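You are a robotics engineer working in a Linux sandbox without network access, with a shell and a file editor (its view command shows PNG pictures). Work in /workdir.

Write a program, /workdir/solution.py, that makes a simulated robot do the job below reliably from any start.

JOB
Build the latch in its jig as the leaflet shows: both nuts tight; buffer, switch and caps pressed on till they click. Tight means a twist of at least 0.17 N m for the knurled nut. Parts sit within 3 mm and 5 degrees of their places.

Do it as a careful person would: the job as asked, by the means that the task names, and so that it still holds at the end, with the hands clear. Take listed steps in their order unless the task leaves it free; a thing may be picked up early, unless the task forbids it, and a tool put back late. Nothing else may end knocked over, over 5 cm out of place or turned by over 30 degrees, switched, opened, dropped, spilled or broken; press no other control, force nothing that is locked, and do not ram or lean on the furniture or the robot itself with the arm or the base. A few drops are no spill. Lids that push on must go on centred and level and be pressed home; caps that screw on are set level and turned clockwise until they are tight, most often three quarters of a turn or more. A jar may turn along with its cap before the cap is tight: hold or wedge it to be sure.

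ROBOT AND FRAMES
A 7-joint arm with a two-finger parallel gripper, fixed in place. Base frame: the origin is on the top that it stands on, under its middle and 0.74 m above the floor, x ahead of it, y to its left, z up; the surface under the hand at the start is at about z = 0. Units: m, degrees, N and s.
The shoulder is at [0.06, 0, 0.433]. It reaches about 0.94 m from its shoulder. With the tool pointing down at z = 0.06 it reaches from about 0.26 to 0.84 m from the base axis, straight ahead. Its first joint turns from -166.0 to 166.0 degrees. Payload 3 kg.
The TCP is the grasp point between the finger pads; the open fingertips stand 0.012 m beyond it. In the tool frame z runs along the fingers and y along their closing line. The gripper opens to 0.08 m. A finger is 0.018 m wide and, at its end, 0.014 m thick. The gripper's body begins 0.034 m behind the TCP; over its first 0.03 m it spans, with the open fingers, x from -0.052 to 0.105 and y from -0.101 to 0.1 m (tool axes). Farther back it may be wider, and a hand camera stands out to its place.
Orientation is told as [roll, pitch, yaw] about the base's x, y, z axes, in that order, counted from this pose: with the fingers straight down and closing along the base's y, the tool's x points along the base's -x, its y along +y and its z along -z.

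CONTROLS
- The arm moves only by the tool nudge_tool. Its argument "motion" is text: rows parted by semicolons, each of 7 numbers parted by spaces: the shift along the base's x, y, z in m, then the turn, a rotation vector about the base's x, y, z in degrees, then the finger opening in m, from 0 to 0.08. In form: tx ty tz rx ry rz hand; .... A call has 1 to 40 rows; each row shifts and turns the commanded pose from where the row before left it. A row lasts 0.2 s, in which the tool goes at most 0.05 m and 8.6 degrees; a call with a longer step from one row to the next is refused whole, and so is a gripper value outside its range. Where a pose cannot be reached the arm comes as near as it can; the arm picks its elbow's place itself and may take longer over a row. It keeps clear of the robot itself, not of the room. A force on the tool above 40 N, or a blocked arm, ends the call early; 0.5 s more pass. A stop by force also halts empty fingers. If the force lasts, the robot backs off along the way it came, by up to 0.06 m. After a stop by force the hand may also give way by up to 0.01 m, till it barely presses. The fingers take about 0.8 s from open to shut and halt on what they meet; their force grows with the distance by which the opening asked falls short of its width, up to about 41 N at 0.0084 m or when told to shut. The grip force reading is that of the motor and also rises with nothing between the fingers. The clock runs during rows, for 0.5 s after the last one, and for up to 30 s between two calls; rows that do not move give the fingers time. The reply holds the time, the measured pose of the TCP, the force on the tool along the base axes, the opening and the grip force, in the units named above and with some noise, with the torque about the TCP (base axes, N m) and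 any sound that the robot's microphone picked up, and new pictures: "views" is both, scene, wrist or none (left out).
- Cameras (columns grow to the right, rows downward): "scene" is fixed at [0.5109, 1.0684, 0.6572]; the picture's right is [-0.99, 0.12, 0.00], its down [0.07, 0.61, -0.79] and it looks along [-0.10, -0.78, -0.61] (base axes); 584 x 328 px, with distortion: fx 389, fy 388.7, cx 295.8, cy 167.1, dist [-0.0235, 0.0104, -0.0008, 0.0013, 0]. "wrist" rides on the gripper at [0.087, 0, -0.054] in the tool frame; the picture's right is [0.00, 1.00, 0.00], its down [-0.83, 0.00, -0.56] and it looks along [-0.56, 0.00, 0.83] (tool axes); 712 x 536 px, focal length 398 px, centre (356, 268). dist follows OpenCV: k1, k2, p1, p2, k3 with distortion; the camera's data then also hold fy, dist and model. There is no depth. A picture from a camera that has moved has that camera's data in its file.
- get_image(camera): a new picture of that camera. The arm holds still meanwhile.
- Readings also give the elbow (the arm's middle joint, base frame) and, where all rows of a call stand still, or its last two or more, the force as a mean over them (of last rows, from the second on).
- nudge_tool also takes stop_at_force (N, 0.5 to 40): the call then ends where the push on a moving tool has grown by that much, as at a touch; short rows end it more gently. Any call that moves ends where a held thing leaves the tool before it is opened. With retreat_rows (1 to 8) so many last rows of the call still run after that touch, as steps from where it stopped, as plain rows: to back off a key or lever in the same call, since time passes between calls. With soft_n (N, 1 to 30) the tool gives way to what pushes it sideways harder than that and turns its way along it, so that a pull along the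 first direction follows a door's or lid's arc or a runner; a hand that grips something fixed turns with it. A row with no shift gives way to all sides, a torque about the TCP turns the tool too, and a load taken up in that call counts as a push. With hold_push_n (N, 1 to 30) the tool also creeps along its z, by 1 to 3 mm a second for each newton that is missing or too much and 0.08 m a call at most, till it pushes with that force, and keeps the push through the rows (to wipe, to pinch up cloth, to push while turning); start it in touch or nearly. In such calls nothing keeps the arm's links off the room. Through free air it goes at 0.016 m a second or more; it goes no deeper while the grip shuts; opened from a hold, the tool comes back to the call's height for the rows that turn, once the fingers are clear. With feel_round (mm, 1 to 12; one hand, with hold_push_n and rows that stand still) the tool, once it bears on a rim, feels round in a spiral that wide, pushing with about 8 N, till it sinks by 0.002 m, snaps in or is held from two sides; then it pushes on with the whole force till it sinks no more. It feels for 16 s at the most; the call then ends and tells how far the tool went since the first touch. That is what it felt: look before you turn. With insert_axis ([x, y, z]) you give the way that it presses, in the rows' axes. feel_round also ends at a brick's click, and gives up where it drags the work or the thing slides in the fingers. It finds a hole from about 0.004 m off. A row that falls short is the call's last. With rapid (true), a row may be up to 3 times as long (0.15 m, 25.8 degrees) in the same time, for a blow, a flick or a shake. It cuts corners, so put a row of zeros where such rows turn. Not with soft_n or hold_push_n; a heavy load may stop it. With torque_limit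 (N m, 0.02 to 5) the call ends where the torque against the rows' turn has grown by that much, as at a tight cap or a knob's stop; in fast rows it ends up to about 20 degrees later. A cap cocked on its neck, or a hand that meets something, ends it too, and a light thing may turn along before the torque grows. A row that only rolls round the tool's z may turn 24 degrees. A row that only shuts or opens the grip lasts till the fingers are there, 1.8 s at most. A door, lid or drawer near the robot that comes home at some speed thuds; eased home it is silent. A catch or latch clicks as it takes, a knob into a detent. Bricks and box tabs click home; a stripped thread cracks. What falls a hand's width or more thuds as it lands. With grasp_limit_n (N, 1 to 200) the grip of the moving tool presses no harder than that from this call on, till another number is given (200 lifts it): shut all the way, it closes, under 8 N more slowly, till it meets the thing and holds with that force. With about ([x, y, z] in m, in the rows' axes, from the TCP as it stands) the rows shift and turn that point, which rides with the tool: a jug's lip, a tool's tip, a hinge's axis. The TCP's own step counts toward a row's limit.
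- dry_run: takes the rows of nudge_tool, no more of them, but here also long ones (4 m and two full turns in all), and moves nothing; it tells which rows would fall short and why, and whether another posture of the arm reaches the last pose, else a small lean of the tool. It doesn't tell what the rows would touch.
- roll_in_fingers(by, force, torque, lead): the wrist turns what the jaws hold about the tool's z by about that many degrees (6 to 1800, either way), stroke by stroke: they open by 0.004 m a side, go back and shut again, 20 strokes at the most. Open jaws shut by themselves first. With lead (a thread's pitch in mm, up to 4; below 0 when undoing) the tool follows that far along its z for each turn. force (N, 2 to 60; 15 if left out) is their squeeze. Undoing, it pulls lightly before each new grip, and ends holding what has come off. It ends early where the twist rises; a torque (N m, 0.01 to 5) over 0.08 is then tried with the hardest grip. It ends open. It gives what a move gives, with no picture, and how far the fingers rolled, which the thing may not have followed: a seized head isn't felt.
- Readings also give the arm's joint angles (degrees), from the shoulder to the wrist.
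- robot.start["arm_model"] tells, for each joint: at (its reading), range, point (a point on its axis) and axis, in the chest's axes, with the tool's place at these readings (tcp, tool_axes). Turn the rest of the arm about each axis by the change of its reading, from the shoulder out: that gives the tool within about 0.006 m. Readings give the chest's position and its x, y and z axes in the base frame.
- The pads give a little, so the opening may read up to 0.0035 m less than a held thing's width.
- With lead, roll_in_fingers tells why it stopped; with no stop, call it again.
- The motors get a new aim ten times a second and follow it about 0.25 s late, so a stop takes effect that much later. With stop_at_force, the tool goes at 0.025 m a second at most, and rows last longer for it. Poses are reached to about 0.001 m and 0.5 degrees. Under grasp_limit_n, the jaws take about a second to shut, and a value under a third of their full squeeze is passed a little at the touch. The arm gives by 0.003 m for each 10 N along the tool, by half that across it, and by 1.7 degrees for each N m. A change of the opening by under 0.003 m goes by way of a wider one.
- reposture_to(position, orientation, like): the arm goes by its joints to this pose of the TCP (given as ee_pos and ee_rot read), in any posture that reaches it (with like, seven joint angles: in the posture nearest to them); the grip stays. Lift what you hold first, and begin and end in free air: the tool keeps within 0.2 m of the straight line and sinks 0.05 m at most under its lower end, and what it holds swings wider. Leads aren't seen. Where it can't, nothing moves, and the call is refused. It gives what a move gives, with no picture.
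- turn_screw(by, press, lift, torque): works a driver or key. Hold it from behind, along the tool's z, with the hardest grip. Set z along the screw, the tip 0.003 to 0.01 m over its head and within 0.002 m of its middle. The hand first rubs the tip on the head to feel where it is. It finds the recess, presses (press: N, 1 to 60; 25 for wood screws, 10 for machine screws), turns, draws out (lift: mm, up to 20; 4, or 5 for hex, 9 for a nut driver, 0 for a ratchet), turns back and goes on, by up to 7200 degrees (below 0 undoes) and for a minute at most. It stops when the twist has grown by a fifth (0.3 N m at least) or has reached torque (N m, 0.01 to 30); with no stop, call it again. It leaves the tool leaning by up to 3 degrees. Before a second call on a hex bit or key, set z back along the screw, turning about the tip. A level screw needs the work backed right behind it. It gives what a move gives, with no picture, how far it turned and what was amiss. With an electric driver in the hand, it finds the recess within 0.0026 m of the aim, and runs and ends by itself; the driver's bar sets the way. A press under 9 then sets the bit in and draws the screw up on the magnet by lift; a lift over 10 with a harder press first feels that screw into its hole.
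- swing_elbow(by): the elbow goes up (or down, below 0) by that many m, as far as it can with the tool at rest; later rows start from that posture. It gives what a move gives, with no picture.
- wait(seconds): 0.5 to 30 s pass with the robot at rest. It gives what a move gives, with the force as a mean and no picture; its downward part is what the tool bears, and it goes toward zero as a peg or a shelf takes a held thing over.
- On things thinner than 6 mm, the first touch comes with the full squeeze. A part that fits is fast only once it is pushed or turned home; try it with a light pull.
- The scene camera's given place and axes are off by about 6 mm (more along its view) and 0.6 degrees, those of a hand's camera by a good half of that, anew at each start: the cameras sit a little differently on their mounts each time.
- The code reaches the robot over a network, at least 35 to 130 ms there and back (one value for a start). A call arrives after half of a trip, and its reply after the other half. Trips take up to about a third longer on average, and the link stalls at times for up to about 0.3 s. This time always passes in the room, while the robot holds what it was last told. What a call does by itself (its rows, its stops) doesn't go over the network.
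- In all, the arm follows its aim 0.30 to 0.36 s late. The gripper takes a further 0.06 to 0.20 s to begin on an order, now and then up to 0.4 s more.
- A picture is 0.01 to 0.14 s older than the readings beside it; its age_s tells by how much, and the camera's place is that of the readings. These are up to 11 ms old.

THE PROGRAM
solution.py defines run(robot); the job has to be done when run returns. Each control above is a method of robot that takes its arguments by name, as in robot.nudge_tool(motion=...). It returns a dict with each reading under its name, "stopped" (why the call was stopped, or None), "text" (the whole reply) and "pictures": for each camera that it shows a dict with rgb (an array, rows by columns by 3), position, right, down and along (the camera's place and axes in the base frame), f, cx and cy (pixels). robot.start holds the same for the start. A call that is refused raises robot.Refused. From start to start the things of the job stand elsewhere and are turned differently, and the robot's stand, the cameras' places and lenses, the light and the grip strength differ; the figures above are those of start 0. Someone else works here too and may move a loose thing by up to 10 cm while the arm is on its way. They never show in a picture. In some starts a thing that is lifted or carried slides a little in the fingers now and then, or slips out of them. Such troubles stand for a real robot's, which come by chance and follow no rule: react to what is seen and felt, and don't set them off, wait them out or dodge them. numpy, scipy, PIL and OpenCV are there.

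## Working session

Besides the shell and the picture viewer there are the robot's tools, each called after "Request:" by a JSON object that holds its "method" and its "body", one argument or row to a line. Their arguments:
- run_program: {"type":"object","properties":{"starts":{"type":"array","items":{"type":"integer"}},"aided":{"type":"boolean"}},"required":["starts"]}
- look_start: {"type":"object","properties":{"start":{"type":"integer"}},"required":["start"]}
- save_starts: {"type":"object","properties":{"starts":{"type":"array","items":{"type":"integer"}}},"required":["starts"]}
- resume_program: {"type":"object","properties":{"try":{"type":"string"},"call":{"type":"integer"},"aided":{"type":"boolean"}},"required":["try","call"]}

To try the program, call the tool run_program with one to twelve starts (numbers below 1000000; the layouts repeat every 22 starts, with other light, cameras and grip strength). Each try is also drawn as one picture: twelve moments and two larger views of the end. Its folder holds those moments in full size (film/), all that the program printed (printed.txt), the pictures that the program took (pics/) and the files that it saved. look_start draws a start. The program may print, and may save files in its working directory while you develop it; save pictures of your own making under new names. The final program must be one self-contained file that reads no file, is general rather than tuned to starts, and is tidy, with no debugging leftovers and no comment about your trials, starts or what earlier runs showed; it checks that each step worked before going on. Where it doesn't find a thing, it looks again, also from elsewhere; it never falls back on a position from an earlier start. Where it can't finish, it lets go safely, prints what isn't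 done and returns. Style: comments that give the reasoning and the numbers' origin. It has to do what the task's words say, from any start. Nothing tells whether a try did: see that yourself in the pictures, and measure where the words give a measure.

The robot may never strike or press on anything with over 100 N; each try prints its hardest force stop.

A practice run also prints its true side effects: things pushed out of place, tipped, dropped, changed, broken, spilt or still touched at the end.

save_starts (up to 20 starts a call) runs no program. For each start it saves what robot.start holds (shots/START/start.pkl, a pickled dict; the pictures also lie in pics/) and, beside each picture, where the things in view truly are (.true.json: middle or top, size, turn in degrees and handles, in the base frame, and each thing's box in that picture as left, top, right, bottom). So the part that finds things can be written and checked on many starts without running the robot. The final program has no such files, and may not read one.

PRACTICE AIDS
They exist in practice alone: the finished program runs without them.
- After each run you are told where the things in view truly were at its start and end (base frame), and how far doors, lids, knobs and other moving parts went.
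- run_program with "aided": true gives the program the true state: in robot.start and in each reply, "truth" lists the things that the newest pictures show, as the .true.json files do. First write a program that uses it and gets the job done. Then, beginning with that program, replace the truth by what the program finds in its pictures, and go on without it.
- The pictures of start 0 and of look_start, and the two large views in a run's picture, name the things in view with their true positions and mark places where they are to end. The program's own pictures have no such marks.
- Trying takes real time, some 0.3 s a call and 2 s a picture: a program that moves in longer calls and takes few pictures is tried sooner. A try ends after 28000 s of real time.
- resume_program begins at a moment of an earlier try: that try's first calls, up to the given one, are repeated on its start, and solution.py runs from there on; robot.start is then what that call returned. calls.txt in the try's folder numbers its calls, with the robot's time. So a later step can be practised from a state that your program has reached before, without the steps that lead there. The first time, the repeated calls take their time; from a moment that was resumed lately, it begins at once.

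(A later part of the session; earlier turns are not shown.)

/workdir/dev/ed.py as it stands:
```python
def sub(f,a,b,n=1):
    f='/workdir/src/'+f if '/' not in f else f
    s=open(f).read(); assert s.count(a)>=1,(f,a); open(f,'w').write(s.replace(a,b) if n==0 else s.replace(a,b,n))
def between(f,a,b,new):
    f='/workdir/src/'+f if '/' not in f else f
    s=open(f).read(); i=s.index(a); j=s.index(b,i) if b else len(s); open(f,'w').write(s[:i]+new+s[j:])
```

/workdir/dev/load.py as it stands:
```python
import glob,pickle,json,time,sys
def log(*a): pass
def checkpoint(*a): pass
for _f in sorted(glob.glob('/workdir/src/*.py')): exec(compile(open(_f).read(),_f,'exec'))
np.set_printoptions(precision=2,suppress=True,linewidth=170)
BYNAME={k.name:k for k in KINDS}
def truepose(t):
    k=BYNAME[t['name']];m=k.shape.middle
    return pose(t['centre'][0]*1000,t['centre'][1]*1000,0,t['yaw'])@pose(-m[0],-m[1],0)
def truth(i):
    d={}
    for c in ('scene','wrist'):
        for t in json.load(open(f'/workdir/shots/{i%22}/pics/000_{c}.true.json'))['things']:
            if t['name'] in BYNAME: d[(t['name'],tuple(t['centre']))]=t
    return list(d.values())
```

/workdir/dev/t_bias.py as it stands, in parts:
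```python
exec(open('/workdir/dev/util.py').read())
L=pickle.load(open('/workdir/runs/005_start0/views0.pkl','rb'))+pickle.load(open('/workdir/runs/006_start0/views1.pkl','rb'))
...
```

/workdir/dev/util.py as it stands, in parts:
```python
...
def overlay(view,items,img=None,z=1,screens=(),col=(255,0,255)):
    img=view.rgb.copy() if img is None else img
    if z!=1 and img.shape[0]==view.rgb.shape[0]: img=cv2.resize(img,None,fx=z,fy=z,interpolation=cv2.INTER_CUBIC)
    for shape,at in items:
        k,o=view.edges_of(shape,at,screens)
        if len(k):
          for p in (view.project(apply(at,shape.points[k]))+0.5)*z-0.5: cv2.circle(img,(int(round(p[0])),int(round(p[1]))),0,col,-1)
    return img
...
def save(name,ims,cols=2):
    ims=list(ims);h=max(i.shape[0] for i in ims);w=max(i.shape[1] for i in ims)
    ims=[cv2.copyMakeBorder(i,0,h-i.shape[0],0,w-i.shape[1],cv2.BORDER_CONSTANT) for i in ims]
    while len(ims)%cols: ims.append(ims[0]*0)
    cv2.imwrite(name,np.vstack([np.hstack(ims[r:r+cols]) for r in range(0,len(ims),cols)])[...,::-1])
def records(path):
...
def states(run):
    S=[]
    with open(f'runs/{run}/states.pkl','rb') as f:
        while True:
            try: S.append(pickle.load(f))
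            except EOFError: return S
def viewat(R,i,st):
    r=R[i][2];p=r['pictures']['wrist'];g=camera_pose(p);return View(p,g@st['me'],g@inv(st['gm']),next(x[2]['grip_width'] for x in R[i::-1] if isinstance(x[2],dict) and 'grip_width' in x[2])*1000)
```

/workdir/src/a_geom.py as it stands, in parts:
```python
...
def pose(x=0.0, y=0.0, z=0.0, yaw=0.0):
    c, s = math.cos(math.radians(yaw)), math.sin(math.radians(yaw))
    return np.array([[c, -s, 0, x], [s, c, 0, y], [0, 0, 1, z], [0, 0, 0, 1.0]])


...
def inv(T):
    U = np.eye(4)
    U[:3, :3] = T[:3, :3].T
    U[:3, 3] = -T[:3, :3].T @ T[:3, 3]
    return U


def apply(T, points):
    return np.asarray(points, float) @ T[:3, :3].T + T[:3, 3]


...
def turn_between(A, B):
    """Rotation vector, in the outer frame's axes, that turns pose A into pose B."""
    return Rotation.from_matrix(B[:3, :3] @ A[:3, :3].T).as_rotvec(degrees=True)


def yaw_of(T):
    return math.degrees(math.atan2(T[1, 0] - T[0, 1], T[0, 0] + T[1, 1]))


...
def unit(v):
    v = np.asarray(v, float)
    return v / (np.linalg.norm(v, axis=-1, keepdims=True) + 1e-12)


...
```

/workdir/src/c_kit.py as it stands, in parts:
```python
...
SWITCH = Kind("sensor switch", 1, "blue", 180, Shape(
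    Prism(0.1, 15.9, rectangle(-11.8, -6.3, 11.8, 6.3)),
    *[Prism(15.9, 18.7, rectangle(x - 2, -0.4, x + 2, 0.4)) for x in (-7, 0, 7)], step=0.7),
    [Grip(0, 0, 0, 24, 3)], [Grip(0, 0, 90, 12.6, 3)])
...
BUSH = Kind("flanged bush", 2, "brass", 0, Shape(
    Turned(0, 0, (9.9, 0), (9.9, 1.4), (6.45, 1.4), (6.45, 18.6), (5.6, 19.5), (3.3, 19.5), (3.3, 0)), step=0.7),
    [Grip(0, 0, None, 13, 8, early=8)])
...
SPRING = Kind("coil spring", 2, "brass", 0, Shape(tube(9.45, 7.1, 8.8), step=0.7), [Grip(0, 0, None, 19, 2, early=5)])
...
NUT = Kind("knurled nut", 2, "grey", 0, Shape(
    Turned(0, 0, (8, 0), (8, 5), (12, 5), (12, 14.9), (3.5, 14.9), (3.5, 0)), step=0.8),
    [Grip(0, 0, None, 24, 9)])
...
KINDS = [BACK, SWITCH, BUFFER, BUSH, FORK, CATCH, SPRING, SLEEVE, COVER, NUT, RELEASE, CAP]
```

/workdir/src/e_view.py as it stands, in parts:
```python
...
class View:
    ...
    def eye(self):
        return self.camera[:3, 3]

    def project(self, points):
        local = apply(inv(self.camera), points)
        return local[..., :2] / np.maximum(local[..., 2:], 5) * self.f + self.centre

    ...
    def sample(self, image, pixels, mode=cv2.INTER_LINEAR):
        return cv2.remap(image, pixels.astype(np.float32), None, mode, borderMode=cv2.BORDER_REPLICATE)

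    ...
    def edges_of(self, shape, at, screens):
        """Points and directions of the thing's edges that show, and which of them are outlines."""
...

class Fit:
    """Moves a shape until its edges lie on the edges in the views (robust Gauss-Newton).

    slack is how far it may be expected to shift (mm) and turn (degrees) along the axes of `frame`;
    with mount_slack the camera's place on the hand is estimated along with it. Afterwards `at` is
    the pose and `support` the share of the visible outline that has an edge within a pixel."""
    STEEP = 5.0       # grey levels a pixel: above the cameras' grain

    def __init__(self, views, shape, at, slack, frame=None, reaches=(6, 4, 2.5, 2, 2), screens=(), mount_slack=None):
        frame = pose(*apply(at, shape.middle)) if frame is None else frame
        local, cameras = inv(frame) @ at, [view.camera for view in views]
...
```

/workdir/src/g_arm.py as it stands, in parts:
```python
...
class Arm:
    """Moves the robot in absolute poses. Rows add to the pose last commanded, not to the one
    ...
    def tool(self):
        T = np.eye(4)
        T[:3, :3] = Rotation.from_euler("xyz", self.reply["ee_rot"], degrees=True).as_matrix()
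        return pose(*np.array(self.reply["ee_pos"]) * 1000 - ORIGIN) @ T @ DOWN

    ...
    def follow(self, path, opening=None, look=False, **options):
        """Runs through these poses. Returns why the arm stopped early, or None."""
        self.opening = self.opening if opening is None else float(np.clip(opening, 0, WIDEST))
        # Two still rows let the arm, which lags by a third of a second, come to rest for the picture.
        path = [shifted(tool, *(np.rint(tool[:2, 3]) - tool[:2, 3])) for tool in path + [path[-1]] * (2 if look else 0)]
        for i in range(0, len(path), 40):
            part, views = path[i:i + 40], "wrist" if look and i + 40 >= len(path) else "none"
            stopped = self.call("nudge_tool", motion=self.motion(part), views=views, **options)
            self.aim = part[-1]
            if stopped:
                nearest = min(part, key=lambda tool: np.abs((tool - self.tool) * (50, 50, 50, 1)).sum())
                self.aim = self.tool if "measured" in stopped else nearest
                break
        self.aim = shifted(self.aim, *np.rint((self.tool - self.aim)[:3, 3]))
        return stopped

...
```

View /workdir/pics/n1.png

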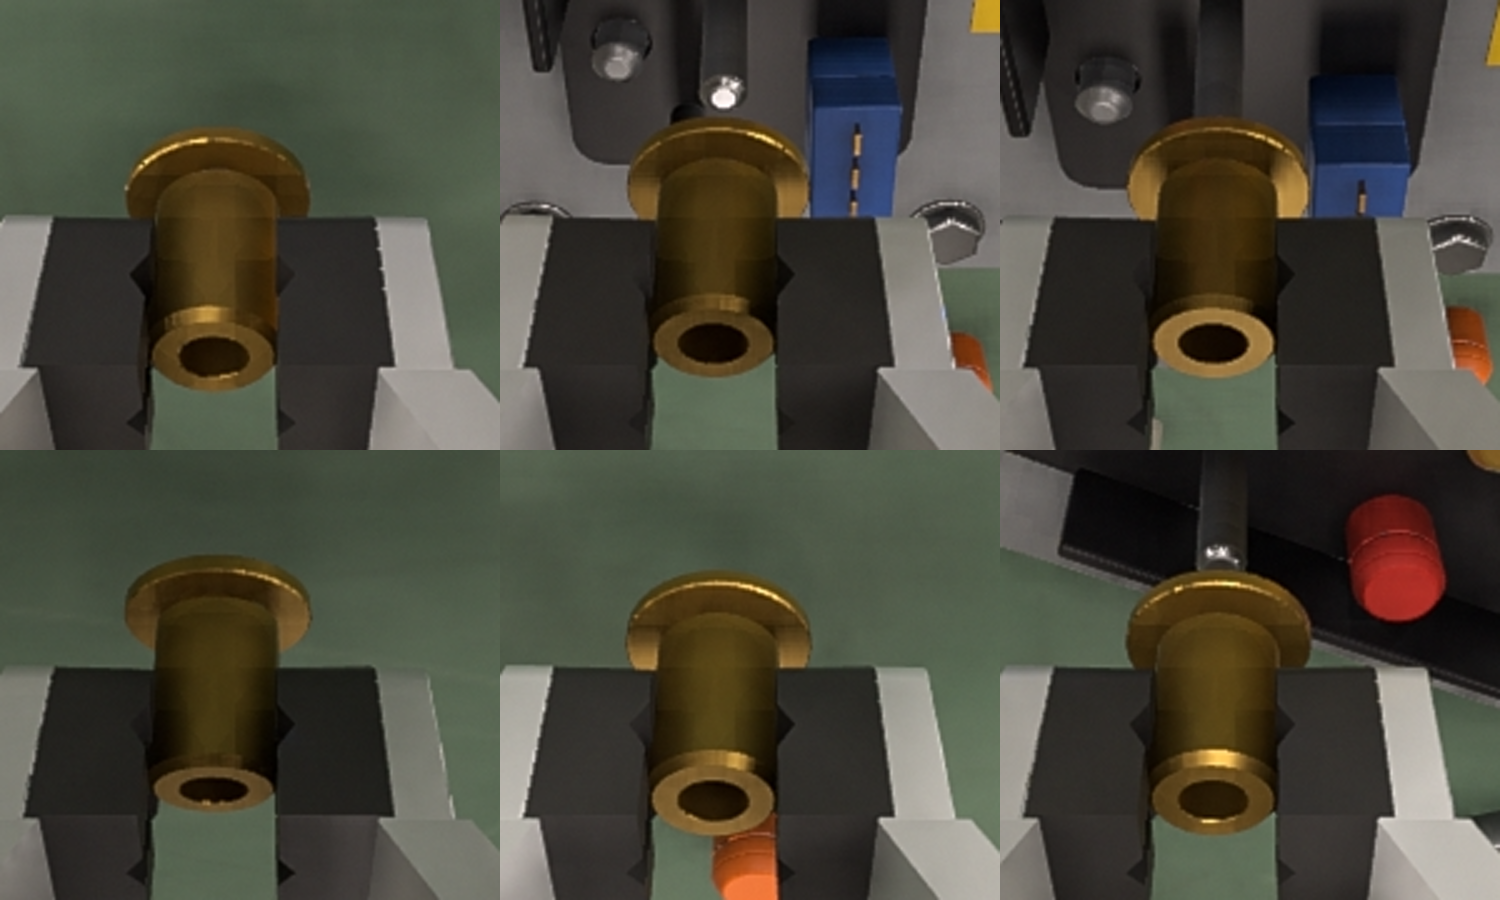

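```bash
cd /workdir; cat > /tmp/e.py <<'E'
exec(open('/workdir/dev/ed.py').read())
sub('e_view.py','''

class Fit:''','''
    def edge_scores(self, shape, at, poses, screens=()):
        """How well the thing's edges lie on the picture's (0 to 1) at each of many poses near this one."""
        k, _ = self.edges_of(shape, at, screens)
        if len(k) < 8:
            return np.zeros(len(poses))
        k = k[::math.ceil(len(k) / 200)]
        points = apply(at, shape.points[k])
        along = unit(self.project(points + 0.1 * shape.tangent[k] @ at[:3, :3].T) - self.project(points))
        dx, dy = (cv2.Sobel(self.smooth, -1, *order, scale=0.125) for order in ((1, 0), (0, 1)))
        tensor = np.dstack([(dy * dy).sum(2), -2 * (dx * dy).sum(2), (dx * dx).sum(2)])
        across = np.c_[along[:, 0] ** 2, along[:, 0] * along[:, 1], along[:, 1] ** 2].astype(np.float32)
        scores = []
        for part in np.array_split(poses, math.ceil(len(poses) / 4000)):
            pixels = self.project(shape.points[k] @ part[:, :3, :3].transpose(0, 2, 1) + part[:, None, :3, 3])
            steepness = np.sqrt(np.maximum((self.sample(tensor, pixels) * across).sum(2), 0))
            scores.append((steepness / (steepness + 2 * Fit.STEEP)).mean(1))
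        return np.concatenate(scores)


class Fit:''')
E
python3 /tmp/e.py; cat > /tmp/a.py <<'E'
exec(open('/workdir/dev/util.py').read())
import re
R=records('runs/018_start0');S=states('018_start0');st=S[0][2]
L=open('runs/018_start0/log.txt').read().split('\n')
def slips(shape):
    step=min(1.5,math.degrees(0.5/shape.radius))
    turns=np.arange(-round(12/step),round(12/step)+1)*step
    g=np.array(list(itertools.product(np.arange(-1.5,1.6,0.5),np.arange(-2.1,9,0.3),turns)))
    T=np.tile(np.eye(4),(len(g),1,1));T[:,:3,:3]=Rotation.from_euler('y',g[:,2:],degrees=True).as_matrix();T[:,0,3]=g[:,0];T[:,2,3]=g[:,1]
    return g,T
for n,tag,s in S:
    if not tag.startswith('seat'): continue
    kind=KINDS[s['held'][0]]
    # find the grip call
    i=max(j for j in range(n) if R[j][0]=='nudge_tool' and R[j][1]['motion'].count(';')==0 and R[j][1]['motion'].endswith(' 0.000000'))
    class A: pass
    a=A();a.reply=R[i][2];tool=Arm.tool.fget(a)
    v=viewat(R,i+1,st)
    # reference: the part where it stood, level, fitted in the lifted picture
    est=tool@s['held'][1]; at=pose(*est[:2,3],0,yaw_of(est)); ref=inv(tool)@at
    f=Fit([v],kind.shape,v.tool@ref,(2,2,0,0,0,3 if kind.period else 0),reaches=(6,4,3,2,2));ref=inv(v.tool)@f.at
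    out=[]
    for j in (i+1,i+3):
        v=viewat(R,j,st);g,T=slips(kind.shape);t=time.time()
        sc=v.edge_scores(kind.shape,v.tool@ref,v.tool@T@ref)
        pen=0.02*g[:,0]**2+0.0005*g[:,2]**2+0.001*abs(g[:,1])
        b=np.argmax(sc);c=np.argmax(sc-pen)
        ff=Fit([v],kind.shape,v.tool@T[c]@ref,(0.15,0.5,1,0.7,1,2 if kind.period else 0),frame=v.tool,reaches=(2.5,2,2))
        d=inv(v.tool)@ff.at@inv(ref)
        out.append(f'{g[b]} {sc[b]:.2f} | {g[c]} {sc[c]:.2f} fit {d[:3,3]} {turn_between(np.eye(4),d)[1]:.1f} {ff.support:.2f} {time.time()-t:.1f}s')
    print(kind.name,'ref',apply(ref,kind.shape.middle),round(f.support,2));print('    '+'\n    '.join(out))
E
python3 /tmp/a.py
```

```text
back plate ref [-12.68  27.44  -2.74] 0.67
    [0. 0. 0.] 0.56 | [0. 0. 0.] 0.56 fit [-0.06  0.05 -0.25] 0.1 0.82 0.3s
    [0.  0.3 0. ] 0.58 | [0.  0.3 0. ] 0.58 fit [ 0.01  0.04 -0.27] 0.2 0.82 0.2s
sensor switch ref [ 0.95 -0.05  5.8 ] 0.93
    [-0.5  0.3 -1.5] 0.65 | [ 0.   0.  -1.5] 0.64 fit [-0.06 -0.    0.16] -1.7 0.83 0.1s
    [-0.5  0.3 -1.5] 0.69 | [ 0.   0.  -1.5] 0.69 fit [-0.1   0.03  0.14] -0.9 0.90 0.1s
rubber buffer ref [-2.18 -0.04 10.7 ] 1.0
    [0. 0. 0.] 0.72 | [0. 0. 0.] 0.72 fit [-0.02  0.01  0.02] -0.1 1.00 0.0s
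    [0. 0. 0.] 0.69 | [0. 0. 0.] 0.69 fit [-0.01 -0.02  0.13] -0.4 0.97 0.0s
flanged bush ref [-0.86 -0.03 10.65] 0.66
    [-0.5  0.3 -1.5] 0.61 | [-0.5  0.3 -1.5] 0.61 fit [-0.51 -0.06  0.38] -1.3 0.61 0.1s
    [-1.   2.1 -1.5] 0.62 | [-0.5  1.8 -1.5] 0.62 fit [-0.51 -0.1   1.76] -1.1 0.69 0.1s
flanged bush ref [ 0.28 -0.09 10.65] 0.67
    [-1.5  0.9 -1.5] 0.65 | [-0.5  0.3 -3. ] 0.65 fit [-0.53  0.03  0.3 ] -2.2 0.67 0.1s
    [-1.   0.6 -1.5] 0.62 | [0.  0.  1.5] 0.61 fit [0.1  0.08 0.02] 1.4 0.96 0.1s
forked claw ref [ 0.84 -2.16  9.2 ] 0.78
    [ 0.5 -0.3  0. ] 0.57 | [0. 0. 0.] 0.57 fit [ 0.06  0.07 -0.1 ] 0.4 0.78 0.1s
    [ 0.5 -0.3  0.9] 0.60 | [0. 0. 0.] 0.60 fit [ 0.11  0.19 -0.05] 0.3 0.88 0.1s
pawl ref [-11.99  -8.52  13.59] 0.87
    [0. 0. 0.] 0.71 | [0. 0. 0.] 0.71 fit [0.01 0.2  0.03] -0.0 0.94 0.1s
    [ 1.  -0.6  0. ] 0.66 | [ 0.   -0.3   1.14] 0.66 fit [ 0.03 -0.01 -0.58] 1.5 0.85 0.1s
coil spring ref [ 0.05 -0.02 10.35] 0.84
    [-1.   0.9 -1.5] 0.65 | [-0.5  0.6 -1.5] 0.65 fit [-0.54 -0.05  0.57] -1.1 0.85 0.1s
    [-0.5  0.6 -1.5] 0.61 | [ 0.   0.3 -1.5] 0.61 fit [-0.05 -0.02  0.21] -0.8 0.89 0.1s
coil spring ref [-0.28 -0.13  9.95] 0.83
    [-0.5  0.6 -1.5] 0.62 | [-0.5  0.6 -1.5] 0.62 fit [-0.53 -0.05  0.58] -1.2 0.89 0.1s
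    [-1.5  1.5 -1.5] 0.62 | [ 0.   0.3 -1.5] 0.61 fit [-0.09  0.01  0.25] -0.5 0.90 0.1s
spacer sleeve ref [-0.71 -0.06  9.95] 0.99
    [0. 0. 0.] 0.70 | [0. 0. 0.] 0.70 fit [-0.01 -0.    0.04] -0.7 1.00 0.1s
    [0. 0. 0.] 0.67 | [0. 0. 0.] 0.67 fit [-0.01 -0.01  0.04] -0.7 0.90 0.1s
spacer sleeve ref [-0.66 -0.1  10.55] 0.92
    [0. 0. 0.] 0.63 | [0. 0. 0.] 0.63 fit [0.01 0.05 0.02] -0.3 0.92 0.1s
    [ 0.5 -0.3  0. ] 0.68 | [0. 0. 0.] 0.68 fit [0.01 0.06 0.06] -0.3 0.92 0.1s
cover plate ref [ 1.75 27.34  7.2 ] 0.7
    [0. 0. 0.] 0.55 | [0. 0. 0.] 0.55 fit [-0.08  0.27 -0.15] 0.1 0.77 0.2s
    [0. 0. 0.] 0.59 | [0. 0. 0.] 0.59 fit [-0.    0.    0.13] 0.0 0.86 0.2s
knurled nut ref [ 0.38 -0.05 12.55] 0.7
    [0. 0. 0.] 0.53 | [0. 0. 0.] 0.53 fit [ 0.01 -0.   -0.05] 0.3 0.70 0.1s
    [0. 0. 0.] 0.58 | [0. 0. 0.] 0.58 fit [ 0.01  0.   -0.09] 0.5 0.73 0.1s
knurled nut ref [ 0.33 -0.07 14.15] 0.57
    [-0.5  0.6 -1.5] 0.50 | [0. 0. 0.] 0.50 fit [ 0.01  0.01 -0.03] 0.2 0.60 0.1s
    [0. 0. 0.] 0.59 | [0. 0. 0.] 0.59 fit [ 0.03  0.01 -0.06] 0.1 0.69 0.1s
release lever ref [-27.98  -0.04   6.05] 0.96
    [-0.5  0.3  0. ] 0.68 | [-0.5  0.3  0. ] 0.68 fit [-0.48 -0.02  0.31] 0.1 0.97 0.1s
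    [-0.5  0.3  0. ] 0.74 | [0. 0. 0.] 0.74 fit [-0.01  0.   -0.06] 0.3 0.97 0.1s
push cap ref [ 0.23 -0.03  8.3 ] 0.95
    [0. 0. 0.] 0.72 | [0. 0. 0.] 0.72 fit [ 0.05  0.02 -0.04] -0.1 0.95 0.0s
    [ 0.5 -0.3 -1.5] 0.68 | [0. 0. 0.] 0.67 fit [0.03 0.02 0.02] -0.3 0.94 0.1s
push cap ref [-0.51 -0.11  9.3 ] 0.95
    [0. 0. 0.] 0.67 | [0. 0. 0.] 0.67 fit [0.   0.01 0.04] -0.4 0.95 0.1s
    [0. 0. 0.] 0.72 | [0. 0. 0.] 0.72 fit [0.02 0.06 0.02] -0.3 0.98 0.1s
```

```bash
cd /workdir; cat > /tmp/a.py <<'E'
exec(open('/workdir/dev/util.py').read())
R=records('runs/018_start0');S=states('018_start0');st=S[0][2]
ims=[]
for n,tag,s in S:
    if not tag.startswith('seat'): continue
    kind=KINDS[s['held'][0]]
    if kind not in (BUSH,NUT,SPRING): continue
    i=max(j for j in range(n) if R[j][0]=='nudge_tool' and R[j][1]['motion'].count(';')==0 and R[j][1]['motion'].endswith(' 0.000000'))
    class A: pass
    a=A();a.reply=R[i][2];tool=Arm.tool.fget(a)
    v=viewat(R,i+1,st)
    est=tool@s['held'][1]; at=pose(*est[:2,3],0,yaw_of(est)); ref=inv(tool)@at
    f=Fit([v],kind.shape,v.tool@ref,(2,2,0,0,0,3 if kind.period else 0),reaches=(6,4,3,2,2))
    v.rgb=np.clip(255*(v.rgb/255.)**0.6,0,255).astype(np.uint8)
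    im=overlay(v,[(kind.shape,f.at)],z=4,col=(0,255,255));ims.append(im[335*4:475*4,296*4:416*4])
save('pics/n2.png',ims,3)
E
python3 /tmp/a.py
```

```text
(no output)
```

View /workdir/pics/n2.png

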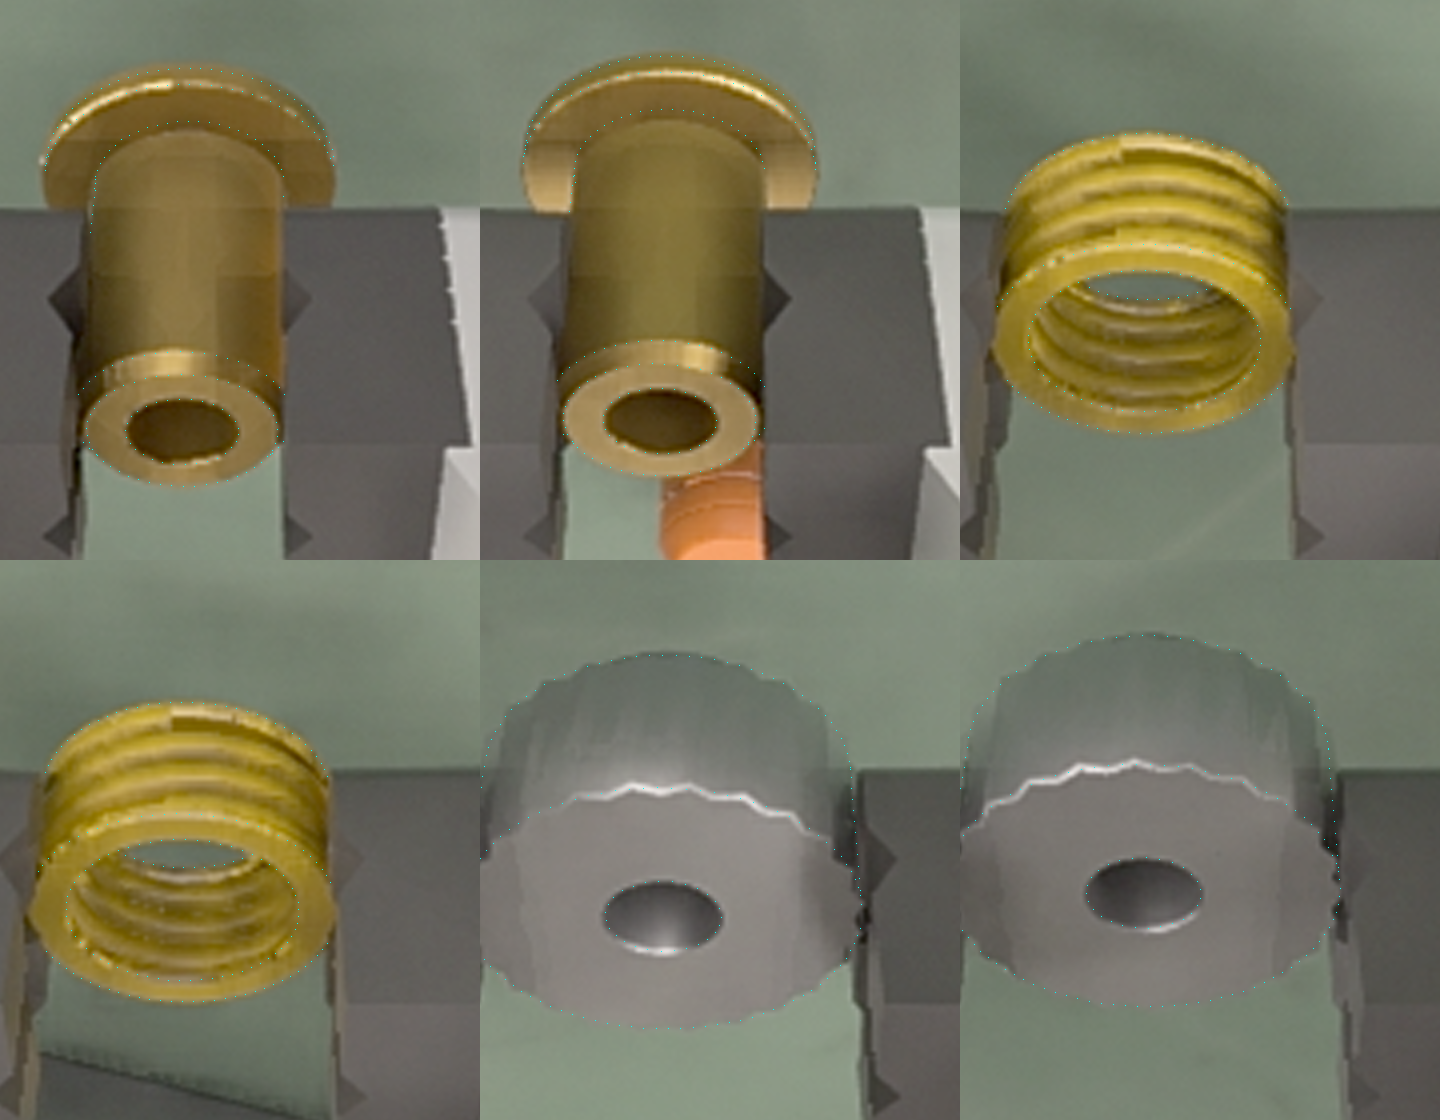

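```bash
cd /workdir; cat > /tmp/e.py <<'E'
exec(open('/workdir/dev/ed.py').read())
sub('c_kit.py','(9.9, 0), (9.9, 1.4), (6.45, 1.4), (6.45, 18.6), (5.6, 19.5), (3.3, 19.5), (3.3, 0)','(10, 0), (10, 2), (6.5, 2), (6.5, 18.5), (5.55, 19.5), (3.3, 19.5), (3.3, 0)')
sub('c_kit.py','(8, 5), (12, 5), (12, 14.9), (3.5, 14.9)','(8, 5), (11.8, 5), (11.8, 14.9), (3.5, 14.9)')
E
python3 /tmp/e.py; cat > /tmp/a.py <<'E'
exec(open('/workdir/dev/util.py').read())
R=records('runs/018_start0');S=states('018_start0');st=S[0][2]
def slips(shape):
    step=min(1.0,math.degrees(0.5/shape.radius))
    turns=np.arange(-round(12/step),round(12/step)+1)*step
    g=np.array(list(itertools.product(np.arange(-1.5,1.6,0.5),np.arange(-2.0,9,0.2),turns)))
    T=np.tile(np.eye(4),(len(g),1,1));T[:,:3,:3]=Rotation.from_euler('y',g[:,2:],degrees=True).as_matrix();T[:,0,3]=g[:,0];T[:,2,3]=g[:,1]
    return g,T
for n,tag,s in S:
    if not tag.startswith('seat'): continue
    kind=KINDS[s['held'][0]]
    if kind not in (BUSH,NUT,SPRING,SWITCH): continue
    i=max(j for j in range(n) if R[j][0]=='nudge_tool' and R[j][1]['motion'].count(';')==0 and R[j][1]['motion'].endswith(' 0.000000'))
    class A: pass
    a=A();a.reply=R[i][2];tool=Arm.tool.fget(a)
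    v=viewat(R,i+1,st)
    est=tool@s['held'][1]; at=pose(*est[:2,3],0,yaw_of(est)); ref=inv(tool)@at
    f=Fit([v],kind.shape,v.tool@ref,(2,2,0,0,0,3 if kind.period else 0),reaches=(6,4,3,2,2));ref=inv(v.tool)@f.at
    out=[]
    for j in (i+1,i+3):
        v=viewat(R,j,st);g,T=slips(kind.shape);t=time.time()
        sc=v.edge_scores(kind.shape,v.tool@ref,v.tool@T@ref)
        pen=0.04*abs(g[:,0])+0.005*abs(g[:,2])+0.002*abs(g[:,1])
        b=np.argmax(sc);c=np.argmax(sc-pen)
        ff=Fit([v],kind.shape,v.tool@T[c]@ref,(0.15,0.5,1,0.7,0.7,2 if kind.period else 0),frame=v.tool,reaches=(2,1.5,1.5))
        d=inv(v.tool)@ff.at@inv(ref)
        out.append(f'{g[b]} {sc[b]:.2f} | {g[c]} {sc[c]:.2f} fit {d[:3,3]} {turn_between(np.eye(4),d)[1]:.1f} {ff.support:.2f} {time.time()-t:.1f}s')
    print(kind.name,'ref',apply(ref,kind.shape.middle),round(f.support,2));print('    '+'\n    '.join(out))
E
python3 /tmp/a.py
```

```text
sensor switch ref [ 0.95 -0.05  5.8 ] 0.93
    [-0.5  0.4 -2. ] 0.65 | [ 0. -0. -1.] 0.64 fit [-0.05  0.01  0.14] -1.6 0.85 0.2s
    [ 0. -0. -1.] 0.69 | [ 0. -0. -1.] 0.69 fit [-0.08  0.03  0.1 ] -0.8 0.99 0.1s
flanged bush ref [-0.79 -0.05 10.65] 0.71
    [ 0.5 -0.4 -1. ] 0.62 | [ 0. -0.  0.] 0.62 fit [ 0.05  0.01 -0.04] 0.1 0.76 0.1s
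    [0.5 1.  0. ] 0.63 | [0.  1.4 0. ] 0.63 fit [ 0.07 -0.04  1.32] 0.5 0.75 0.1s
flanged bush ref [ 0.24 -0.06 10.65] 0.84
    [ 0. -0.  0.] 0.65 | [ 0. -0.  0.] 0.65 fit [ 0.05  0.03 -0.04] 0.1 0.96 0.1s
    [ 0. -0.  0.] 0.65 | [ 0. -0.  0.] 0.65 fit [ 0.05  0.04 -0.02] 0.2 0.91 0.1s
coil spring ref [ 0.05 -0.02 10.35] 0.84
    [-1.5  1.4 -2. ] 0.65 | [ 0.   0.2 -1. ] 0.64 fit [-0.06 -0.02  0.2 ] -0.9 0.81 0.1s
    [-0.5  0.6 -1. ] 0.61 | [ 0.   0.2 -1. ] 0.61 fit [-0.04 -0.02  0.2 ] -0.8 0.92 0.1s
coil spring ref [-0.28 -0.13  9.95] 0.83
    [-1.  1. -2.] 0.62 | [ 0.   0.2 -1. ] 0.61 fit [-0.05 -0.02  0.21] -0.9 0.80 0.1s
    [-1.  1. -1.] 0.62 | [0.  0.2 0. ] 0.61 fit [-0.08  0.07  0.12] 0.1 0.93 0.1s
knurled nut ref [ 0.42 -0.02 12.55] 0.58
    [ 1.  -0.6 -1. ] 0.54 | [ 0.   0.2 -1. ] 0.53 fit [ 0.05 -0.01  0.08] -1.0 0.60 0.1s
    [ 1.  -0.8  1. ] 0.59 | [ 0. -0.  0.] 0.58 fit [ 0.04 -0.02 -0.11] -0.0 0.62 0.1s
knurled nut ref [ 0.36 -0.15 14.15] 0.57
    [ 0.5 -0.2 -1. ] 0.51 | [ 0.   0.2 -1. ] 0.50 fit [ 0.04 -0.    0.15] -1.0 0.55 0.1s
    [ 0.5 -0.2 -1. ] 0.58 | [ 0.   0.2 -1. ] 0.58 fit [0.05 0.03 0.1 ] -1.1 0.56 0.1s
```

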